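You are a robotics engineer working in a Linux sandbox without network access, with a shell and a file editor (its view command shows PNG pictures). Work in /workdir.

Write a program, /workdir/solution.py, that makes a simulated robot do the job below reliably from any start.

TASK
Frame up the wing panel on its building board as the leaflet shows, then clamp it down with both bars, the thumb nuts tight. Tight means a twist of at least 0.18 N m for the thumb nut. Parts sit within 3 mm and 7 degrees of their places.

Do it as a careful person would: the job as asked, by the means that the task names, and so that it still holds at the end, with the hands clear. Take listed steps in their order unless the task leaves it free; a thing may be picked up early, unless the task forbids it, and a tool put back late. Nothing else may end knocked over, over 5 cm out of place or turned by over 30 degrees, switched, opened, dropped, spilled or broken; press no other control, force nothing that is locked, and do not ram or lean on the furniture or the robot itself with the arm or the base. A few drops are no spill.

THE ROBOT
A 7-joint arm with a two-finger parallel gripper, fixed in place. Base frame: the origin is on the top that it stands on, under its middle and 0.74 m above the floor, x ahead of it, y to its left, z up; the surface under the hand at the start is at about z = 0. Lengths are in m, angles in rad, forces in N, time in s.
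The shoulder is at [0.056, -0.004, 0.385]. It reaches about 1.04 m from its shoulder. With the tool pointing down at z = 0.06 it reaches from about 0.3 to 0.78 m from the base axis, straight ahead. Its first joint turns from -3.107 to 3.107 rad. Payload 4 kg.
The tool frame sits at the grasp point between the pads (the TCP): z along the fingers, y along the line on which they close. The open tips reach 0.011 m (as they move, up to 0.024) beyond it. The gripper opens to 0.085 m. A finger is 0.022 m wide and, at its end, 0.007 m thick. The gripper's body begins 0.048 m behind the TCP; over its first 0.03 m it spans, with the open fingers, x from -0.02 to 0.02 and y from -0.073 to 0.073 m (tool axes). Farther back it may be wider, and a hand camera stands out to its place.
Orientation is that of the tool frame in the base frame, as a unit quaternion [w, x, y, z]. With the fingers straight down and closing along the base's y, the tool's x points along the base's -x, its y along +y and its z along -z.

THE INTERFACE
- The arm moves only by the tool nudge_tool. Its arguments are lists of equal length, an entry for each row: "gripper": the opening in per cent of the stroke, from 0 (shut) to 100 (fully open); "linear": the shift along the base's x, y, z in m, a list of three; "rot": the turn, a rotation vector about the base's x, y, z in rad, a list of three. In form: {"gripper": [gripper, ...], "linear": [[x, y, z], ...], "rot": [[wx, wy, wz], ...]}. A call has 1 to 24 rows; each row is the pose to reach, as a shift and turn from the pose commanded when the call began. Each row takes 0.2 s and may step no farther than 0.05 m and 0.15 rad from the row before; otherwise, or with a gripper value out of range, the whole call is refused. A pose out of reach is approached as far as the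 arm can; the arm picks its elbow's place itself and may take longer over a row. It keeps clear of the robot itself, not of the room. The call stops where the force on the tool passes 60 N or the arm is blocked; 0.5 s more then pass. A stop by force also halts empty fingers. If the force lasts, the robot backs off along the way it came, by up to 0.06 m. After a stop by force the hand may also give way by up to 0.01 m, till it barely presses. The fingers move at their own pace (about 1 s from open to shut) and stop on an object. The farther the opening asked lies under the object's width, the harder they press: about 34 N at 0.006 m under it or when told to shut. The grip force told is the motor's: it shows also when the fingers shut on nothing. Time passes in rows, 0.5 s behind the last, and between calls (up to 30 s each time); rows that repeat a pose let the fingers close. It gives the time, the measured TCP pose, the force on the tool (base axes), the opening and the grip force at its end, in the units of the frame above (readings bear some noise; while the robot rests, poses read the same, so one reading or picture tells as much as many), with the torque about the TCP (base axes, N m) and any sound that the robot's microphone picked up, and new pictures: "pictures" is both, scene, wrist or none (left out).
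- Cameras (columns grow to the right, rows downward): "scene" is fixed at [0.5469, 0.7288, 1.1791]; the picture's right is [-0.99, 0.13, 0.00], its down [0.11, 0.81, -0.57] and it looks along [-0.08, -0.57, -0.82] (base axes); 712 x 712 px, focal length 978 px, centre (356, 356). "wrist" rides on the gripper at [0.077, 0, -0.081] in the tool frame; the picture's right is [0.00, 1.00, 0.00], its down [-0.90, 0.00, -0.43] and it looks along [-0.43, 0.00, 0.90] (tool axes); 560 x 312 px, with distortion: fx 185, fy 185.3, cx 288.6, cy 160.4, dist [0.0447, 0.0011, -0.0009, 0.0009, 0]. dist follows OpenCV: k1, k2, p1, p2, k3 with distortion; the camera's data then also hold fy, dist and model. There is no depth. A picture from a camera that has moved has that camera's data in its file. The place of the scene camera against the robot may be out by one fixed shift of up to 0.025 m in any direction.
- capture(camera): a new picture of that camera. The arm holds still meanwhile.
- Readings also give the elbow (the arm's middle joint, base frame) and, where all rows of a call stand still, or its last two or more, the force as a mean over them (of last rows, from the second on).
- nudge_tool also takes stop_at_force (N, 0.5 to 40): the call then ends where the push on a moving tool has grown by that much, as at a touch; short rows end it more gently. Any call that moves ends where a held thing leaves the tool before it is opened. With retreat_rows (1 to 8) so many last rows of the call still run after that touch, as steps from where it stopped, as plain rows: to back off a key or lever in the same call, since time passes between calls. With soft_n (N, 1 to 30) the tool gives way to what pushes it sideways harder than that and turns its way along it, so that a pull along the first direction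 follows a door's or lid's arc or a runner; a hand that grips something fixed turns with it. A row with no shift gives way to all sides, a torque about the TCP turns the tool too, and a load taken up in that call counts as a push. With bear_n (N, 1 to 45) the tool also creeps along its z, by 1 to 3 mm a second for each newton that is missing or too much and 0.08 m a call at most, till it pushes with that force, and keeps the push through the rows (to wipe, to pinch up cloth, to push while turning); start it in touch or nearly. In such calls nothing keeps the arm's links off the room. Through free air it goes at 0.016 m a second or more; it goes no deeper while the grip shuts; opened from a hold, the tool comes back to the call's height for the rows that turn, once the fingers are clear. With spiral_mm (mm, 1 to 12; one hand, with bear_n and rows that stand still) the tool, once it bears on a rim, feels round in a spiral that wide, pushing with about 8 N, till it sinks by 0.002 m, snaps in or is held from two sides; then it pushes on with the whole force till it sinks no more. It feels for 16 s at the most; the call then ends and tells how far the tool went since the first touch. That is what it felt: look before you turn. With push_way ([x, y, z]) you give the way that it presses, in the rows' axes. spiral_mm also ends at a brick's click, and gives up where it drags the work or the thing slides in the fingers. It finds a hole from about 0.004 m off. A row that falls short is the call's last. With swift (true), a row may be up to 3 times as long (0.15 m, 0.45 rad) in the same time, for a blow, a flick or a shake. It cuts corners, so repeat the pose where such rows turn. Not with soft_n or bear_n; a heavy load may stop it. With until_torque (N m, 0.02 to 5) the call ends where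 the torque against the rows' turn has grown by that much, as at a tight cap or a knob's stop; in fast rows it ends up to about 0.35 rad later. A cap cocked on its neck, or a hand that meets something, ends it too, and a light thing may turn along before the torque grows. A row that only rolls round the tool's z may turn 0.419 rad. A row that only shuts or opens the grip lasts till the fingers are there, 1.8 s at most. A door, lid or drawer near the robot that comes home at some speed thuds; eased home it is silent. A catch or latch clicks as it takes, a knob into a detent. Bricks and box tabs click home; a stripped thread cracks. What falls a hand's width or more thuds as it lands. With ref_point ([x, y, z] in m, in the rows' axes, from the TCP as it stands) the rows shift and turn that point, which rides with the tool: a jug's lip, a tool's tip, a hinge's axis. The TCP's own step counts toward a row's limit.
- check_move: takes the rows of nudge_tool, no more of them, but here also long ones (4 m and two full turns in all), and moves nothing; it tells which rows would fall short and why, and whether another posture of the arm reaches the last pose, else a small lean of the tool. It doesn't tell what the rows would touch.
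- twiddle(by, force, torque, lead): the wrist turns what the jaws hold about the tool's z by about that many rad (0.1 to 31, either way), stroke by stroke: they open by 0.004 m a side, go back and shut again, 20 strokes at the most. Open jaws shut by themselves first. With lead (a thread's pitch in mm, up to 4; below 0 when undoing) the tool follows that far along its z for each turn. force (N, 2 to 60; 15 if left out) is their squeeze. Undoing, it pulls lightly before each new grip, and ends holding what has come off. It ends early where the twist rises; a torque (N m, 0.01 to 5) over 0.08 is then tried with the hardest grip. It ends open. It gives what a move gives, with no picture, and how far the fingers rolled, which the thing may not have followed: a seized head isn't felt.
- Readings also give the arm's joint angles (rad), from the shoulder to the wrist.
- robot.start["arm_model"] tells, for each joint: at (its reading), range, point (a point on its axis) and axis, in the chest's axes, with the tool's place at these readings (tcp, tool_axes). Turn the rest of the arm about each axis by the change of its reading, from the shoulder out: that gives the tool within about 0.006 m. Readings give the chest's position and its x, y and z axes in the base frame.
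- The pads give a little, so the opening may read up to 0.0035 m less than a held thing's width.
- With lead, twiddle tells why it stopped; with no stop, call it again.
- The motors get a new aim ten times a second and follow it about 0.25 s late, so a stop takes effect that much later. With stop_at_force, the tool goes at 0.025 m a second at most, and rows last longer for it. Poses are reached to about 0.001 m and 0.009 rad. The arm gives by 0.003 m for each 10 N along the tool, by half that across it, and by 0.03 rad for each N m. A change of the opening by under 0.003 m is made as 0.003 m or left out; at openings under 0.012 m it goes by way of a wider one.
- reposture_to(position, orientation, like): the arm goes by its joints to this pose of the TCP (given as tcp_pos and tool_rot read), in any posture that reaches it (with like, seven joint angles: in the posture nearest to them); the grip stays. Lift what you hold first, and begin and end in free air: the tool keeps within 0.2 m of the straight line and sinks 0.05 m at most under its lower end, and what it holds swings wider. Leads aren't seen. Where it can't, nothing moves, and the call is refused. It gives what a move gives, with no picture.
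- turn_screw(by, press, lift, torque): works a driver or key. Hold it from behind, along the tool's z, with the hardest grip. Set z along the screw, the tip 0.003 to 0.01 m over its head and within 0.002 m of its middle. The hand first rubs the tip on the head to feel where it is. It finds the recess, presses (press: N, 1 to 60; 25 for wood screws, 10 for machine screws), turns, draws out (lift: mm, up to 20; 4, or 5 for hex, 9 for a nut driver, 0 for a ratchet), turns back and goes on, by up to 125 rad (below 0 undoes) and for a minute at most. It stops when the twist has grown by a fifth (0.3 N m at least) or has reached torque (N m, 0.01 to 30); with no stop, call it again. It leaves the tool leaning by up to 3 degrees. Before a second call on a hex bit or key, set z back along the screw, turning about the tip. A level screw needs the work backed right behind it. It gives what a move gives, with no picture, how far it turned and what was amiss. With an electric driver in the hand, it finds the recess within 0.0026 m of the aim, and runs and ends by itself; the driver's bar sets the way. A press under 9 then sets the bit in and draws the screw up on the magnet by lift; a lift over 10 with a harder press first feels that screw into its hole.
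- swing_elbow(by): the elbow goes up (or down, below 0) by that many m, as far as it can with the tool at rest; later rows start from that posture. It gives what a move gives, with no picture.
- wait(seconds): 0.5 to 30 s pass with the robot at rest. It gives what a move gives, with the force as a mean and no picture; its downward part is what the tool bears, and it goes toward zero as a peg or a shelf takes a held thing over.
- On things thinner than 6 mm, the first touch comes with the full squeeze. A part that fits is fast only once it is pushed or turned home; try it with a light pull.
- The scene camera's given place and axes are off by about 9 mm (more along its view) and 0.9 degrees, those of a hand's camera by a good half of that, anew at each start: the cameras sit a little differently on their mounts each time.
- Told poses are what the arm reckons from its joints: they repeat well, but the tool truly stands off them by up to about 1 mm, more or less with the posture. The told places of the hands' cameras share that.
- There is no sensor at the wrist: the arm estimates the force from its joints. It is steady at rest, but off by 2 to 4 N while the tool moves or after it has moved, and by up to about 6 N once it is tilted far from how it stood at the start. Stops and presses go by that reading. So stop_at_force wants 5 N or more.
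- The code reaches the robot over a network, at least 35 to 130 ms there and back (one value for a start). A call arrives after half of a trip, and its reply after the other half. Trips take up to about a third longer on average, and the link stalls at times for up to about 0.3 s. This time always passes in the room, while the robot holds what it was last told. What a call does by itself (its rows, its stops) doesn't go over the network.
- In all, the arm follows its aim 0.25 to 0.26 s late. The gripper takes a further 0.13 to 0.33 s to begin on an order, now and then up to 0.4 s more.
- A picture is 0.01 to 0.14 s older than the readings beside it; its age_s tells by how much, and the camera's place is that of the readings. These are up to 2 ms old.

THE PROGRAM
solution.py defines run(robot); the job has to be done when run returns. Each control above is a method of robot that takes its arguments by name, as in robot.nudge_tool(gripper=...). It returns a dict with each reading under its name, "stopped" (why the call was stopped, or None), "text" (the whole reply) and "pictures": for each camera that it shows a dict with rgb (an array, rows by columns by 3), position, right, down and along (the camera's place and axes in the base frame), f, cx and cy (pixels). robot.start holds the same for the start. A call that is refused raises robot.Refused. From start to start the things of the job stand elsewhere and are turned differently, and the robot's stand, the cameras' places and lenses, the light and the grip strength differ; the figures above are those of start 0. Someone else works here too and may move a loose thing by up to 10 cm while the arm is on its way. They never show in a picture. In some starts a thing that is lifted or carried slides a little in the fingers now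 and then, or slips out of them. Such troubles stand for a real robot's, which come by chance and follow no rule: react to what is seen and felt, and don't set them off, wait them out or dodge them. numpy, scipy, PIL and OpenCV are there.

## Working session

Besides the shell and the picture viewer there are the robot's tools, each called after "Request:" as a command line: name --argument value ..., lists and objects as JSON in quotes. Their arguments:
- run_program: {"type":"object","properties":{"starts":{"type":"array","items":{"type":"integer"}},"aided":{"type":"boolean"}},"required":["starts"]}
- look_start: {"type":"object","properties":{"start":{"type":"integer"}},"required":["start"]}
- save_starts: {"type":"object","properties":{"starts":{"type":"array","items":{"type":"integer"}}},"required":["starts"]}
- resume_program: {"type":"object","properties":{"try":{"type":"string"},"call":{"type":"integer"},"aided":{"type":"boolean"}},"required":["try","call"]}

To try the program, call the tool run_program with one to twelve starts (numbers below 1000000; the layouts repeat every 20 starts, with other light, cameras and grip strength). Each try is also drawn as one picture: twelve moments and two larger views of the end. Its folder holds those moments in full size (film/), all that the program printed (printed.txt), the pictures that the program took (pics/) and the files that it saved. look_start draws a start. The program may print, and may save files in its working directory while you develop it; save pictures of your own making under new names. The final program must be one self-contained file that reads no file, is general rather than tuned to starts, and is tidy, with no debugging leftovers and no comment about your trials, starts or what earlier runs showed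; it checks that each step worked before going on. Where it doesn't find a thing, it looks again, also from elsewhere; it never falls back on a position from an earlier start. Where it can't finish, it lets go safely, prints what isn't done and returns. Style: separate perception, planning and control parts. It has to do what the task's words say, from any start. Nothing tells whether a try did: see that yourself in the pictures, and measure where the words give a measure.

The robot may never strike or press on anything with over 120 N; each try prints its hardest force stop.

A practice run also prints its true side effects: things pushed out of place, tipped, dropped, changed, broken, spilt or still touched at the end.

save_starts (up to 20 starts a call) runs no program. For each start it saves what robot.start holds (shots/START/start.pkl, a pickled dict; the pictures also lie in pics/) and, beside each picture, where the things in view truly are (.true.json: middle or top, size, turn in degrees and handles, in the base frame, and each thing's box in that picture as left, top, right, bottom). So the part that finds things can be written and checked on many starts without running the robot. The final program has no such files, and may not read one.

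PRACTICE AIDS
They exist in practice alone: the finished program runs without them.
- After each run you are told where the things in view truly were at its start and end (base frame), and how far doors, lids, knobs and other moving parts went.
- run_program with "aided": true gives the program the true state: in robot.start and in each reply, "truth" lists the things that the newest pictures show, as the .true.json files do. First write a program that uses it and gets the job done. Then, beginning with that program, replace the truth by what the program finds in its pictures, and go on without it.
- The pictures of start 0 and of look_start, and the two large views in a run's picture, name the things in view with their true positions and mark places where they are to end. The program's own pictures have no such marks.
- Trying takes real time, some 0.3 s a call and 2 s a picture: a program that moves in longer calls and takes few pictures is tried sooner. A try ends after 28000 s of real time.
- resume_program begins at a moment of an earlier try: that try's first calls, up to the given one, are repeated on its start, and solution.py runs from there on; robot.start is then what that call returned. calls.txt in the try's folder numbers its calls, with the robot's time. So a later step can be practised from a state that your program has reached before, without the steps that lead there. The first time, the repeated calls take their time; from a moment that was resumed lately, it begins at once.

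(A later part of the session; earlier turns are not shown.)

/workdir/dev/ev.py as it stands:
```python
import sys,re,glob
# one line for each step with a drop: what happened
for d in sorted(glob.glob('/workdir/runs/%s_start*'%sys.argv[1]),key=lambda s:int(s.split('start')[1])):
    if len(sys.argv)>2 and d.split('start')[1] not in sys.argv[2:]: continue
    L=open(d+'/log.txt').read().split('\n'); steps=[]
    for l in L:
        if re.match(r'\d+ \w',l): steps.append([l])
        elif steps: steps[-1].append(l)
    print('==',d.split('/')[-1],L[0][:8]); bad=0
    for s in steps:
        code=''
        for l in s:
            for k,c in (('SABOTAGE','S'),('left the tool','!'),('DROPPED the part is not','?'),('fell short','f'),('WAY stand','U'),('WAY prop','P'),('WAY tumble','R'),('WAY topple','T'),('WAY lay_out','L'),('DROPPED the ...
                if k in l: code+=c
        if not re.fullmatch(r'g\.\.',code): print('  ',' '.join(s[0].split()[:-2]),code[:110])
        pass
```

Request:
run_program --starts '[1,7,20,40,41,42,43,46,47,50,53,57]' --aided true

```text
start 1: the program ran to its end; ended at 671 s after 389 calls; force stops 0; side effects: none; picture: runs/030_start1/film.png
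truly, at the start (base frame, m): leading edge strip middle [0.496, -0.086, 0.017], turned -135.0 degrees; main spar middle [0.501, -0.114, 0.02], turned -135.0 degrees; rear spar middle [0.517, -0.129, 0.018], turned -135.0 degrees; top stringer middle [0.544, -0.134, 0.016], turned -135.0 degrees; trailing edge strip middle [0.565, -0.155, 0.016], turned -135.0 degrees; root rib middle [0.627, 0.214, 0.018], turned -135.0 degrees; root rib middle [0.589, 0.176, 0.018], turned -135.0 degrees; wing rib middle [0.646, 0.233, 0.018], turned -135.0 degrees; wing rib middle [0.608, 0.195, 0.018], turned -135.0 degrees; wing rib middle [0.57, 0.157, 0.018], turned -135.0 degrees; wing rib middle [0.225, -0.188, 0.018], turned -135.0 degrees; wing rib middle [0.206, -0.207, 0.018], turned -135.0 degrees; wing rib middle [0.187, -0.226, 0.018], turned -135.0 degrees; wing rib middle [0.168, -0.246, 0.018], turned -135.0 degrees; wing rib middle [0.149, -0.265, 0.018], turned -135.0 degrees; wing tip block middle [0.311, -0.3, 0.017], turned -135.0 degrees
truly, at the end (base frame, m): leading edge strip middle [0.372, 0.115, 0.015], turned 45.0 degrees; main spar middle [0.501, -0.114, 0.02], turned -135.0 degrees; rear spar middle [0.517, -0.129, 0.018], turned -135.0 degrees; top stringer middle [0.544, -0.134, 0.016], turned -135.0 degrees; trailing edge strip middle [0.565, -0.155, 0.016], turned -135.0 degrees; root rib middle [0.627, 0.214, 0.018], turned -135.0 degrees; root rib middle [0.589, 0.176, 0.018], turned -135.0 degrees; wing rib middle [0.646, 0.233, 0.018], turned -135.0 degrees; wing rib middle [0.609, 0.195, 0.018], turned -135.0 degrees; wing rib middle [0.57, 0.157, 0.018], turned -135.0 degrees; wing rib middle [0.225, -0.188, 0.018], turned -135.0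 degrees; wing rib middle [0.206, -0.207, 0.018], turned -135.0 degrees; wing rib middle [0.187, -0.226, 0.018], turned -135.0 degrees; wing rib middle [0.168, -0.246, 0.018], turned -135.0 degrees; wing rib middle [0.149, -0.265, 0.018], turned -135.0 degrees; wing tip block middle [0.311, -0.3, 0.017], turned -135.0 degrees

start 7: the program ran to its end; ended at 708 s after 396 calls; force stops 0; side effects: none; picture: runs/030_start7/film.png
truly, at the start (base frame, m): leading edge strip middle [0.412, 0.19, 0.017], turned -90.0 degrees; main spar middle [0.435, 0.174, 0.02], turned -90.0 degrees; rear spar middle [0.457, 0.174, 0.018], turned -90.0 degrees; top stringer middle [0.479, 0.19, 0.016], turned -90.0 degrees; trailing edge strip middle [0.509, 0.19, 0.016], turned -90.0 degrees; root rib middle [0.292, 0.495, 0.018], turned -90.0 degrees; root rib middle [0.292, 0.441, 0.018], turned -90.0 degrees; wing rib middle [0.292, 0.522, 0.018], turned -90.0 degrees; wing rib middle [0.292, 0.468, 0.018], turned -90.0 degrees; wing rib middle [0.292, 0.414, 0.018], turned -90.0 degrees; wing rib middle [0.292, -0.074, 0.018], turned -90.0 degrees; wing rib middle [0.292, -0.101, 0.018], turned -90.0 degrees; wing rib middle [0.292, -0.128, 0.018], turned -90.0 degrees; wing rib middle [0.292, -0.155, 0.018], turned -90.0 degrees; wing rib middle [0.292, -0.182, 0.018], turned -90.0 degrees; wing tip block middle [0.431, -0.083, 0.017], turned -87.0 degrees
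truly, at the end (base frame, m): leading edge strip middle [0.174, 0.094, 0.003], turned -90.0 degrees; main spar middle [0.435, 0.174, 0.02], turned -90.0 degrees; rear spar middle [0.457, 0.174, 0.018], turned -90.0 degrees; top stringer middle [0.479, 0.19, 0.016], turned -90.0 degrees; trailing edge strip middle [0.509, 0.19, 0.016], turned -90.0 degrees; root rib middle [0.292, 0.495, 0.018], turned -90.0 degrees; root rib middle [0.292, 0.441, 0.018], turned -90.0 degrees; wing rib middle [0.292, 0.522, 0.018], turned -90.0 degrees; wing rib middle [0.292, 0.468, 0.018], turned -90.0 degrees; wing rib middle [0.292, 0.414, 0.018], turned -90.0 degrees; wing rib middle [0.292, -0.074, 0.018], turned -90.0 degrees; wing rib middle [0.292, -0.101, 0.018], turned -90.0 degrees; wing rib middle [0.292, -0.128, 0.018], turned -90.0 degrees; wing rib middle [0.292, -0.155, 0.018], turned -90.0 degrees; wing rib middle [0.292, -0.182, 0.018], turned -90.0 degrees; wing tip block middle [0.431, -0.083, 0.017], turned -87.0 degrees
GAVE UP 0 Trouble('the leading edge is stuck where the fingers cannot get at it')

start 20: the program ran to its end; ended at 1257 s after 605 calls; force stops 0; side effects: none; picture: runs/030_start20/film.png
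truly, at the start (base frame, m): leading edge strip middle [0.496, -0.086, 0.017], turned -135.0 degrees; main spar middle [0.501, -0.114, 0.02], turned -135.0 degrees; rear spar middle [0.517, -0.129, 0.018], turned -135.0 degrees; top stringer middle [0.544, -0.134, 0.016], turned -135.0 degrees; trailing edge strip middle [0.565, -0.155, 0.016], turned -135.0 degrees; root rib middle [0.627, 0.214, 0.018], turned -135.0 degrees; root rib middle [0.589, 0.176, 0.018], turned -135.0 degrees; wing rib middle [0.646, 0.233, 0.018], turned -135.0 degrees; wing rib middle [0.608, 0.195, 0.018], turned -135.0 degrees; wing rib middle [0.57, 0.157, 0.018], turned -135.0 degrees; wing rib middle [0.225, -0.188, 0.018], turned -135.0 degrees; wing rib middle [0.206, -0.207, 0.018], turned -135.0 degrees; wing rib middle [0.187, -0.226, 0.018], turned -135.0 degrees; wing rib middle [0.168, -0.246, 0.018], turned -135.0 degrees; wing rib middle [0.149, -0.265, 0.018], turned -135.0 degrees; wing tip block middle [0.311, -0.3, 0.017], turned -135.0 degrees
truly, at the end (base frame, m): leading edge strip middle [0.352, 0.058, 0.023], turned -135.0 degrees; main spar middle [0.364, 0.023, 0.026], turned -135.0 degrees; rear spar middle [0.399, -0.012, 0.024], turned -135.0 degrees; top stringer middle [0.391, 0.02, 0.033], turned -135.0 degrees; trailing edge strip middle [0.435, -0.024, 0.022], turned -135.0 degrees; root rib middle [0.482, 0.111, 0.028], turned -135.0 degrees; root rib middle [0.509, 0.137, 0.028], turned -135.0 degrees; wing rib middle [0.267, -0.104, 0.028], turned -135.0 degrees; wing rib middle [0.428, 0.057, 0.028], turned -135.0 degrees; wing rib middle [0.455, 0.084, 0.028], turned -135.0 degrees; wing rib middle [0.401, 0.03, 0.028], turned -135.0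 degrees; wing rib middle [0.375, 0.003, 0.028], turned -135.0 degrees; wing rib middle [0.347, -0.024, 0.028], turned -135.0 degrees; wing rib middle [0.321, -0.05, 0.028], turned -135.0 degrees; wing rib middle [0.294, -0.077, 0.028], turned -135.0 degrees; wing tip block middle [0.251, -0.124, 0.027], turned -135.0 degrees
seated 20

start 40: the program ran to its end; ended at 264 s after 151 calls; force stops 0; side effects: none; picture: runs/030_start40/film.png
truly, at the start (base frame, m): leading edge strip middle [0.496, -0.086, 0.017], turned -135.0 degrees; main spar middle [0.501, -0.114, 0.02], turned -135.0 degrees; rear spar middle [0.517, -0.129, 0.018], turned -135.0 degrees; top stringer middle [0.544, -0.134, 0.016], turned -135.0 degrees; trailing edge strip middle [0.565, -0.155, 0.016], turned -135.0 degrees; root rib middle [0.627, 0.214, 0.018], turned -135.0 degrees; root rib middle [0.589, 0.176, 0.018], turned -135.0 degrees; wing rib middle [0.646, 0.233, 0.018], turned -135.0 degrees; wing rib middle [0.608, 0.195, 0.018], turned -135.0 degrees; wing rib middle [0.57, 0.157, 0.018], turned -135.0 degrees; wing rib middle [0.225, -0.188, 0.018], turned -135.0 degrees; wing rib middle [0.206, -0.207, 0.018], turned -135.0 degrees; wing rib middle [0.187, -0.226, 0.018], turned -135.0 degrees; wing rib middle [0.168, -0.246, 0.018], turned -135.0 degrees; wing rib middle [0.149, -0.265, 0.018], turned -135.0 degrees; wing tip block middle [0.311, -0.3, 0.017], turned -135.0 degrees
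truly, at the end (base frame, m): leading edge strip middle [0.496, -0.086, 0.017], turned -135.0 degrees; main spar middle [0.364, 0.023, 0.026], turned -135.0 degrees; rear spar middle [0.399, -0.012, 0.024], turned -135.0 degrees; top stringer middle [0.544, -0.134, 0.016], turned -135.0 degrees; trailing edge strip middle [0.587, -0.176, 0.001], turned -135.0 degrees; root rib middle [0.627, 0.214, 0.018], turned -135.0 degrees; root rib middle [0.589, 0.176, 0.018], turned -135.0 degrees; wing rib middle [0.646, 0.233, 0.018], turned -135.0 degrees; wing rib middle [0.608, 0.195, 0.018], turned -135.0 degrees; wing rib middle [0.57, 0.157, 0.018], turned -135.0 degrees; wing rib middle [0.225, -0.188, 0.018], turned -135.0 degrees; wing rib middle [0.206, -0.207, 0.018], turned -135.0 degrees; wing rib middle [0.187, -0.226, 0.018], turned -135.0 degrees; wing rib middle [0.168, -0.246, 0.018], turned -135.0 degrees; wing rib middle [0.149, -0.265, 0.018], turned -135.0 degrees; wing tip block middle [0.311, -0.3, 0.017], turned -135.0 degrees
GAVE UP 2 Trouble('the trailing edge is stuck where the fingers cannot get at it')

start 41: the program ran to its end; ended at 1318 s after 793 calls; force stops 0; side effects: none; picture: runs/030_start41/film.png
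truly, at the start (base frame, m): leading edge strip middle [0.496, -0.086, 0.017], turned -135.0 degrees; main spar middle [0.501, -0.114, 0.02], turned -135.0 degrees; rear spar middle [0.517, -0.129, 0.018], turned -135.0 degrees; top stringer middle [0.544, -0.134, 0.016], turned -135.0 degrees; trailing edge strip middle [0.565, -0.155, 0.016], turned -135.0 degrees; root rib middle [0.627, 0.214, 0.018], turned -135.0 degrees; root rib middle [0.589, 0.176, 0.018], turned -135.0 degrees; wing rib middle [0.646, 0.233, 0.018], turned -135.0 degrees; wing rib middle [0.608, 0.195, 0.018], turned -135.0 degrees; wing rib middle [0.57, 0.157, 0.018], turned -135.0 degrees; wing rib middle [0.225, -0.188, 0.018], turned -135.0 degrees; wing rib middle [0.206, -0.207, 0.018], turned -135.0 degrees; wing rib middle [0.187, -0.226, 0.018], turned -135.0 degrees; wing rib middle [0.168, -0.246, 0.018], turned -135.0 degrees; wing rib middle [0.149, -0.265, 0.018], turned -135.0 degrees; wing tip block middle [0.311, -0.3, 0.017], turned -135.0 degrees
truly, at the end (base frame, m): leading edge strip middle [0.352, 0.058, 0.023], turned -135.0 degrees; main spar middle [0.364, 0.023, 0.026], turned -135.0 degrees; rear spar middle [0.399, -0.012, 0.024], turned -135.0 degrees; top stringer middle [0.39, 0.019, 0.033], turned -135.0 degrees; trailing edge strip middle [0.434, -0.024, 0.022], turned -135.0 degrees; root rib middle [0.482, 0.11, 0.028], turned -135.0 degrees; root rib middle [0.509, 0.137, 0.028], turned -135.0 degrees; wing rib middle [0.266, -0.104, 0.028], turned -135.0 degrees; wing rib middle [0.428, 0.057, 0.028], turned -135.0 degrees; wing rib middle [0.455, 0.083, 0.028], turned -135.0 degrees; wing rib middle [0.401, 0.03, 0.028], turned -135.0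 degrees; wing rib middle [0.374, 0.003, 0.028], turned -135.0 degrees; wing rib middle [0.347, -0.024, 0.028], turned -135.0 degrees; wing rib middle [0.32, -0.051, 0.028], turned -135.0 degrees; wing rib middle [0.293, -0.077, 0.028], turned -135.0 degrees; wing tip block middle [0.252, -0.124, 0.027], turned -135.0 degrees
GAVE UP 19 Trouble('the thumb nut is stuck where the fingers cannot get at it')
seated 19

start 42: the program ran to its end; ended at 247 s after 143 calls; force stops 0; side effects: none; picture: runs/030_start42/film.png
truly, at the start (base frame, m): leading edge strip middle [0.567, -0.015, 0.017], turned -135.0 degrees; main spar middle [0.572, -0.043, 0.02], turned -135.0 degrees; rear spar middle [0.583, -0.063, 0.018], turned -135.0 degrees; top stringer middle [0.614, -0.063, 0.016], turned -135.0 degrees; trailing edge strip middle [0.636, -0.084, 0.016], turned -135.0 degrees; root rib middle [0.698, 0.285, 0.018], turned -135.0 degrees; root rib middle [0.66, 0.247, 0.018], turned -135.0 degrees; wing rib middle [0.717, 0.304, 0.018], turned -135.0 degrees; wing rib middle [0.679, 0.266, 0.018], turned -135.0 degrees; wing rib middle [0.641, 0.228, 0.018], turned -135.0 degrees; wing rib middle [0.296, -0.117, 0.018], turned -135.0 degrees; wing rib middle [0.277, -0.137, 0.018], turned -135.0 degrees; wing rib middle [0.258, -0.156, 0.018], turned -135.0 degrees; wing rib middle [0.239, -0.175, 0.018], turned -135.0 degrees; wing rib middle [0.219, -0.194, 0.018], turned -135.0 degrees; wing tip block middle [0.388, -0.224, 0.017], turned -139.0 degrees
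truly, at the end (base frame, m): leading edge strip middle [0.567, -0.015, 0.017], turned -135.0 degrees; main spar middle [0.435, 0.094, 0.026], turned -135.0 degrees; rear spar middle [0.47, 0.059, 0.024], turned -135.0 degrees; top stringer middle [0.614, -0.063, 0.016], turned -135.0 degrees; trailing edge strip middle [0.655, -0.103, 0.011], turned -135.0 degrees; root rib middle [0.698, 0.285, 0.018], turned -135.0 degrees; root rib middle [0.66, 0.247, 0.018], turned -135.0 degrees; wing rib middle [0.717, 0.304, 0.018], turned -135.0 degrees; wing rib middle [0.679, 0.266, 0.018], turned -135.0 degrees; wing rib middle [0.641, 0.228, 0.018], turned -135.0 degrees; wing rib middle [0.296, -0.117, 0.018], turned -135.0 degrees; wing rib middle [0.277, -0.137, 0.018], turned -135.0 degrees; wing rib middle [0.258, -0.156, 0.018], turned -135.0 degrees; wing rib middle [0.239, -0.175, 0.018], turned -135.0 degrees; wing rib middle [0.219, -0.194, 0.018], turned -135.0 degrees; wing tip block middle [0.388, -0.224, 0.017], turned -139.0 degrees
GAVE UP 2 Trouble('the trailing edge is stuck where the fingers cannot get at it')

start 43: the program ran to its end; ended at 194 s after 115 calls; force stops 0; side effects: none; picture: runs/030_start43/film.png
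truly, at the start (base frame, m): leading edge strip middle [0.412, 0.19, 0.017], turned -90.0 degrees; main spar middle [0.435, 0.174, 0.02], turned -90.0 degrees; rear spar middle [0.457, 0.174, 0.018], turned -90.0 degrees; top stringer middle [0.479, 0.19, 0.016], turned -90.0 degrees; trailing edge strip middle [0.509, 0.19, 0.016], turned -90.0 degrees; root rib middle [0.292, 0.495, 0.018], turned -90.0 degrees; root rib middle [0.292, 0.441, 0.018], turned -90.0 degrees; wing rib middle [0.292, 0.522, 0.018], turned -90.0 degrees; wing rib middle [0.292, 0.468, 0.018], turned -90.0 degrees; wing rib middle [0.292, 0.414, 0.018], turned -90.0 degrees; wing rib middle [0.292, -0.074, 0.018], turned -90.0 degrees; wing rib middle [0.292, -0.101, 0.018], turned -90.0 degrees; wing rib middle [0.292, -0.128, 0.018], turned -90.0 degrees; wing rib middle [0.292, -0.155, 0.018], turned -90.0 degrees; wing rib middle [0.292, -0.182, 0.018], turned -90.0 degrees; wing tip block middle [0.431, -0.102, 0.017], turned -90.0 degrees
truly, at the end (base frame, m): leading edge strip middle [0.412, 0.19, 0.017], turned -90.0 degrees; main spar middle [0.431, 0.174, 0.02], turned -90.0 degrees; rear spar middle [0.457, 0.174, 0.018], turned -90.0 degrees; top stringer middle [0.479, 0.19, 0.016], turned -90.0 degrees; trailing edge strip middle [0.509, 0.19, 0.016], turned -90.0 degrees; root rib middle [0.292, 0.495, 0.018], turned -90.0 degrees; root rib middle [0.292, 0.441, 0.018], turned -90.0 degrees; wing rib middle [0.292, 0.522, 0.018], turned -90.0 degrees; wing rib middle [0.292, 0.468, 0.018], turned -90.0 degrees; wing rib middle [0.292, 0.414, 0.018], turned -90.0 degrees; wing rib middle [0.292, -0.074, 0.018], turned -90.0 degrees; wing rib middle [0.292,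 -0.101, 0.018], turned -90.0 degrees; wing rib middle [0.292, -0.128, 0.018], turned -90.0 degrees; wing rib middle [0.292, -0.155, 0.018], turned -90.0 degrees; wing rib middle [0.292, -0.182, 0.018], turned -90.0 degrees; wing tip block middle [0.431, -0.102, 0.017], turned -90.0 degrees
GAVE UP 0 Trouble('there is no room to lay the main spar down')

start 46: the program ran to its end; ended at 1071 s after 582 calls; force stops 0; side effects: none; picture: runs/030_start46/film.png
truly, at the start (base frame, m): leading edge strip middle [0.567, -0.015, 0.017], turned -135.0 degrees; main spar middle [0.572, -0.043, 0.02], turned -135.0 degrees; rear spar middle [0.588, -0.059, 0.018], turned -135.0 degrees; top stringer middle [0.614, -0.063, 0.016], turned -135.0 degrees; trailing edge strip middle [0.636, -0.084, 0.016], turned -135.0 degrees; root rib middle [0.698, 0.285, 0.018], turned -135.0 degrees; root rib middle [0.66, 0.247, 0.018], turned -135.0 degrees; wing rib middle [0.717, 0.304, 0.018], turned -135.0 degrees; wing rib middle [0.679, 0.266, 0.018], turned -135.0 degrees; wing rib middle [0.641, 0.228, 0.018], turned -135.0 degrees; wing rib middle [0.296, -0.117, 0.018], turned -135.0 degrees; wing rib middle [0.277, -0.137, 0.018], turned -135.0 degrees; wing rib middle [0.258, -0.156, 0.018], turned -135.0 degrees; wing rib middle [0.239, -0.175, 0.018], turned -135.0 degrees; wing rib middle [0.219, -0.194, 0.018], turned -135.0 degrees; wing tip block middle [0.382, -0.229, 0.017], turned -135.0 degrees
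truly, at the end (base frame, m): leading edge strip middle [0.567, -0.015, 0.017], turned -135.0 degrees; main spar middle [0.435, 0.094, 0.026], turned -135.0 degrees; rear spar middle [0.47, 0.058, 0.024], turned -135.0 degrees; top stringer middle [0.614, -0.063, 0.016], turned -135.0 degrees; trailing edge strip middle [0.636, -0.073, 0.018], turned -132.0 degrees; root rib middle [0.698, 0.285, 0.018], turned -135.0 degrees; root rib middle [0.66, 0.247, 0.018], turned -135.0 degrees; wing rib middle [0.717, 0.304, 0.018], turned -135.0 degrees; wing rib middle [0.679, 0.266, 0.018], turned -135.0 degrees; wing rib middle [0.641, 0.228, 0.018], turned -135.0 degrees; wing rib middle [0.296, -0.117, 0.018], turned -135.0 degrees; wing rib middle [0.277, -0.137, 0.018], turned -135.0 degrees; wing rib middle [0.258, -0.156, 0.018], turned -135.0 degrees; wing rib middle [0.239, -0.175, 0.018], turned -135.0 degrees; wing rib middle [0.219, -0.194, 0.018], turned -135.0 degrees; wing tip block middle [0.382, -0.229, 0.017], turned -135.0 degrees
GAVE UP 2 Trouble('the trailing edge would not go home')

start 47: the program ran to its end; ended at 228 s after 135 calls; force stops 0; side effects: none; picture: runs/030_start47/film.png
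truly, at the start (base frame, m): leading edge strip middle [0.412, 0.19, 0.017], turned -90.0 degrees; main spar middle [0.435, 0.174, 0.02], turned -90.0 degrees; rear spar middle [0.457, 0.174, 0.018], turned -90.0 degrees; top stringer middle [0.479, 0.19, 0.016], turned -90.0 degrees; trailing edge strip middle [0.509, 0.19, 0.016], turned -90.0 degrees; root rib middle [0.292, 0.495, 0.018], turned -90.0 degrees; root rib middle [0.292, 0.441, 0.018], turned -90.0 degrees; wing rib middle [0.292, 0.522, 0.018], turned -90.0 degrees; wing rib middle [0.292, 0.468, 0.018], turned -90.0 degrees; wing rib middle [0.292, 0.414, 0.018], turned -90.0 degrees; wing rib middle [0.292, -0.074, 0.018], turned -90.0 degrees; wing rib middle [0.292, -0.101, 0.018], turned -90.0 degrees; wing rib middle [0.292, -0.128, 0.018], turned -90.0 degrees; wing rib middle [0.292, -0.155, 0.018], turned -90.0 degrees; wing rib middle [0.292, -0.182, 0.018], turned -90.0 degrees; wing tip block middle [0.431, -0.083, 0.017], turned -87.0 degrees
truly, at the end (base frame, m): leading edge strip middle [0.412, 0.19, 0.017], turned -90.0 degrees; main spar middle [0.241, 0.174, 0.026], turned -90.0 degrees; rear spar middle [0.39, 0.174, 0.006], turned -90.0 degrees; top stringer middle [0.479, 0.19, 0.016], turned -90.0 degrees; trailing edge strip middle [0.509, 0.19, 0.016], turned -90.0 degrees; root rib middle [0.292, 0.495, 0.018], turned -90.0 degrees; root rib middle [0.292, 0.441, 0.018], turned -90.0 degrees; wing rib middle [0.292, 0.522, 0.018], turned -90.0 degrees; wing rib middle [0.292, 0.468, 0.018], turned -90.0 degrees; wing rib middle [0.292, 0.414, 0.018], turned -90.0 degrees; wing rib middle [0.292, -0.074, 0.018], turned -90.0 degrees; wing rib middle [0.292,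 -0.101, 0.018], turned -90.0 degrees; wing rib middle [0.292, -0.128, 0.018], turned -90.0 degrees; wing rib middle [0.292, -0.155, 0.018], turned -90.0 degrees; wing rib middle [0.292, -0.182, 0.018], turned -90.0 degrees; wing tip block middle [0.431, -0.083, 0.017], turned -87.0 degrees
GAVE UP 1 Trouble('there is no room to lay the rear spar down')

start 50: the program ran to its end; ended at 2293 s after 1558 calls; force stops 0; side effects: none; picture: runs/030_start50/film.png
truly, at the start (base frame, m): leading edge strip middle [0.567, -0.015, 0.017], turned -135.0 degrees; main spar middle [0.572, -0.043, 0.02], turned -135.0 degrees; rear spar middle [0.588, -0.059, 0.018], turned -135.0 degrees; top stringer middle [0.614, -0.063, 0.016], turned -135.0 degrees; trailing edge strip middle [0.636, -0.084, 0.016], turned -135.0 degrees; root rib middle [0.698, 0.285, 0.018], turned -135.0 degrees; root rib middle [0.66, 0.247, 0.018], turned -135.0 degrees; wing rib middle [0.717, 0.304, 0.018], turned -135.0 degrees; wing rib middle [0.679, 0.266, 0.018], turned -135.0 degrees; wing rib middle [0.641, 0.228, 0.018], turned -135.0 degrees; wing rib middle [0.296, -0.117, 0.018], turned -135.0 degrees; wing rib middle [0.277, -0.137, 0.018], turned -135.0 degrees; wing rib middle [0.258, -0.156, 0.018], turned -135.0 degrees; wing rib middle [0.239, -0.175, 0.018], turned -135.0 degrees; wing rib middle [0.219, -0.194, 0.018], turned -135.0 degrees; wing tip block middle [0.382, -0.229, 0.017], turned -135.0 degrees
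truly, at the end (base frame, m): leading edge strip middle [0.567, -0.015, 0.017], turned -135.0 degrees; main spar middle [0.435, 0.094, 0.026], turned -135.0 degrees; rear spar middle [0.47, 0.058, 0.024], turned -135.0 degrees; top stringer middle [0.614, -0.063, 0.016], turned -135.0 degrees; trailing edge strip middle [0.505, 0.047, 0.022], turned -135.0 degrees; root rib middle [0.672, 0.266, 0.024], turned -134.0 degrees; root rib middle [0.579, 0.208, 0.028], turned -135.0 degrees; wing rib middle [0.717, 0.304, 0.018], turned -135.0 degrees; wing rib middle [0.676, 0.268, 0.018], turned -135.0 degrees; wing rib middle [0.525, 0.154, 0.028], turned -135.0 degrees; wing rib middle [0.296, -0.117, 0.018], turned -135.0 degrees; wing rib middle [0.277, -0.137, 0.018], turned -135.0 degrees; wing rib middle [0.258, -0.156, 0.018], turned -135.0 degrees; wing rib middle [0.239, -0.175, 0.018], turned -135.0 degrees; wing rib middle [0.219, -0.194, 0.018], turned -135.0 degrees; wing tip block middle [0.382, -0.229, 0.017], turned -135.0 degrees
GAVE UP 4 Trouble('no root rib was found')
GAVE UP 6 Trouble('no wing rib was found')
FAILED at 7 RuntimeError('wall clock')

start 53: the program ran to its end; ended at 299 s after 186 calls; force stops 0; side effects: none; picture: runs/030_start53/film.png
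truly, at the start (base frame, m): leading edge strip middle [0.426, -0.157, 0.017], turned -135.0 degrees; main spar middle [0.431, -0.184, 0.02], turned -135.0 degrees; rear spar middle [0.446, -0.2, 0.018], turned -135.0 degrees; top stringer middle [0.473, -0.204, 0.016], turned -135.0 degrees; trailing edge strip middle [0.494, -0.225, 0.016], turned -135.0 degrees; root rib middle [0.557, 0.143, 0.018], turned -135.0 degrees; root rib middle [0.518, 0.105, 0.018], turned -135.0 degrees; wing rib middle [0.576, 0.163, 0.018], turned -135.0 degrees; wing rib middle [0.538, 0.124, 0.018], turned -135.0 degrees; wing rib middle [0.499, 0.086, 0.018], turned -135.0 degrees; wing rib middle [0.154, -0.259, 0.018], turned -135.0 degrees; wing rib middle [0.135, -0.278, 0.018], turned -135.0 degrees; wing rib middle [0.116, -0.297, 0.018], turned -135.0 degrees; wing rib middle [0.097, -0.316, 0.018], turned -135.0 degrees; wing rib middle [0.078, -0.335, 0.018], turned -135.0 degrees; wing tip block middle [0.24, -0.371, 0.017], turned -135.0 degrees
truly, at the end (base frame, m): leading edge strip middle [0.426, -0.157, 0.017], turned -135.0 degrees; main spar middle [0.293, -0.047, 0.026], turned -135.0 degrees; rear spar middle [0.329, -0.083, 0.024], turned -135.0 degrees; top stringer middle [0.473, -0.204, 0.016], turned -135.0 degrees; trailing edge strip middle [0.517, -0.248, 0.011], turned -134.0 degrees; root rib middle [0.557, 0.143, 0.018], turned -135.0 degrees; root rib middle [0.518, 0.105, 0.018], turned -135.0 degrees; wing rib middle [0.576, 0.163, 0.018], turned -135.0 degrees; wing rib middle [0.538, 0.124, 0.018], turned -135.0 degrees; wing rib middle [0.499, 0.086, 0.018], turned -135.0 degrees; wing rib middle [0.154, -0.259, 0.018], turned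 -135.0 degrees; wing rib middle [0.135, -0.278, 0.018], turned -135.0 degrees; wing rib middle [0.116, -0.297, 0.018], turned -135.0 degrees; wing rib middle [0.097, -0.316, 0.018], turned -135.0 degrees; wing rib middle [0.078, -0.335, 0.018], turned -135.0 degrees; wing tip block middle [0.24, -0.371, 0.017], turned -135.0 degrees
GAVE UP 2 Trouble('the trailing edge is stuck where the fingers cannot get at it')

start 57: the program ran to its end; ended at 1149 s after 817 calls; force stops 0; side effects: none; picture: runs/030_start57/film.png
truly, at the start (base frame, m): leading edge strip middle [0.581, 0.001, 0.017], turned -45.0 degrees; main spar middle [0.609, 0.006, 0.02], turned -45.0 degrees; rear spar middle [0.624, 0.022, 0.018], turned -45.0 degrees; top stringer middle [0.629, 0.049, 0.016], turned -45.0 degrees; trailing edge strip middle [0.65, 0.07, 0.016], turned -45.0 degrees; root rib middle [0.281, 0.132, 0.018], turned -45.0 degrees; root rib middle [0.319, 0.094, 0.018], turned -45.0 degrees; wing rib middle [0.262, 0.151, 0.018], turned -45.0 degrees; wing rib middle [0.3, 0.113, 0.018], turned -45.0 degrees; wing rib middle [0.338, 0.075, 0.018], turned -45.0 degrees; wing rib middle [0.683, -0.27, 0.018], turned -45.0 degrees; wing rib middle [0.702, -0.289, 0.018], turned -45.0 degrees; wing rib middle [0.721, -0.308, 0.018], turned -45.0 degrees; wing rib middle [0.741, -0.327, 0.018], turned -45.0 degrees; wing rib middle [0.76, -0.346, 0.018], turned -45.0 degrees; wing tip block middle [0.795, -0.184, 0.017], turned -45.0 degrees
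truly, at the end (base frame, m): leading edge strip middle [0.437, -0.143, 0.023], turned -45.0 degrees; main spar middle [0.472, -0.131, 0.026], turned -45.0 degrees; rear spar middle [0.507, -0.096, 0.024], turned -45.0 degrees; top stringer middle [0.475, -0.105, 0.033], turned -45.0 degrees; trailing edge strip middle [0.519, -0.061, 0.022], turned -45.0 degrees; root rib middle [0.384, -0.014, 0.028], turned -45.0 degrees; root rib middle [0.357, 0.013, 0.028], turned -45.0 degrees; wing rib middle [0.438, -0.067, 0.028], turned -45.0 degrees; wing rib middle [0.411, -0.041, 0.028], turned -45.0 degrees; wing rib middle [0.599, -0.228, 0.028], turned -45.0 degrees; wing rib middle [0.465, -0.094, 0.028], turned -45.0 degrees; wing rib middle [0.492, -0.121, 0.028], turned -45.0 degrees; wing rib middle [0.519, -0.148, 0.028], turned -45.0 degrees; wing rib middle [0.546, -0.174, 0.028], turned -45.0 degrees; wing rib middle [0.573, -0.201, 0.028], turned -45.0 degrees; wing tip block middle [0.619, -0.243, 0.027], turned -44.0 degrees
GAVE UP 18 Trouble('the thumb nut is stuck where the fingers cannot get at it')
GAVE UP 19 Trouble('the thumb nut is stuck where the fingers cannot get at it')
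seated 18
```

```bash
cd /workdir/dev; wc -l ../src/*.py; grep NUT ../runs/030_start20/log.txt; python ev.py 030
```

```text
   193 ../src/a_geometry.py
   246 ../src/b_kit.py
   640 ../src/c_perception.py
   384 ../src/d_planning.py
   142 ../src/e_control.py
   170 ../src/f_lookout.py
   326 ../src/g_builder.py
    12 ../src/h_run.py
  2113 total
   NUT cmd 0 told 0.2 torque -260
   NUT cmd 1 told 0.9 torque -70
   NUT cmd 1 told 1.6 torque -140
   NUT cmd 2 told 2.0 torque -100
   NUT cmd 3 told 2.6 torque 100
   NUT cmd 5 told 4.6 torque 150
   NUT cmd 7 told 6.5 torque 280
   NUT cmd 11 told 11.2 torque 180
   NUT cmd 0 told -0.4 torque -40
   NUT cmd 1 told 0.2 torque 60
   NUT cmd 1 told 0.4 torque 0
   NUT cmd 2 told 1.1 torque 160
   NUT cmd 3 told 2.4 torque 70
   NUT cmd 5 told 4.2 torque 270
   NUT cmd 7 told 6.4 torque 90
   NUT cmd 11 told 11.2 torque 120
== 030_start1 found 20
   0 leading edge call 65 g.g..Pg..Ug.g.!Pg..Pg..Pg..Ug.g..Pg.wUg.wPsg..Pffg..P
== 030_start7 found 20
   0 leading edge call 62 g.g..Lg..Lg..Lg..Lg..Lg..Lg..Pg.wg.wsg..Psg..Pg.wPsD#
== 030_start20 found 20
    
== 030_start40    ! rep
   1 rear spar call 86 g...
   2 trailing edge call 114 g.SsD#
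== 030_start41 found 20
   1 rear spar call 87 g.SsD.g..Pg..Ug..
   2 trailing edge call 200 g.Sg..
   3 root rib call 239 g.Ssg..g..g..
   4 root rib call 322 g.Sg..
   7 wing rib call 389 g......g..
   8 wing rib call 446 g.Ssg..
   12 wing rib call 540 g..g..
   17 bar call 670 g.Ssg..
   19 thumb nut call 766 D#
    
== 030_start42 found 20
   2 trailing edge call 106 g.SsD#
== 030_start43 found 20
   0 main spar call 66 g.SsU#
== 030_start46 found 20
   0 main spar call 63 g.Ssg..
   1 rear spar call 122 g.Ssg..
   2 trailing edge call 178 g.SsD.D.sD.D.D.sD.D.D.sD.D.D.sD.D.D.sD.D.D.sD.D.#
== 030_start47 found 20
   1 rear spar call 88 g.SsU#
== 030_start50 found 20
   4 root rib call 149 g.S#
   6 wing rib call 311 g.wg.wsg.wg.wg.wsg.wg.wg?#
   7 wing rib call 777 g.wg.wg.wsg?g.wg.wsg.wg?g?sg.wg.wg?sg.wg.wg.wsg?g.wg.w
== 030_start53 found 20
   0 main spar call 66 g.Ssg..
   2 trailing edge call 147 g.SsD#
== 030_start57 found 20
   1 rear spar call 89 g.Ssg..Ug..
   2 trailing edge call 170 g.Ssg..
   3 root rib call 228 g.Ssg..
   4 root rib call 273 g.SsD.D.sg..Ug..Pg..Ug..
   5 wing rib call 414 g?g.S!sg..
   13 leading edge call 605 g.Ssg..
   18 thumb nut call 758 g.SsD#
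   19 thumb nut call 791 D#
    
```

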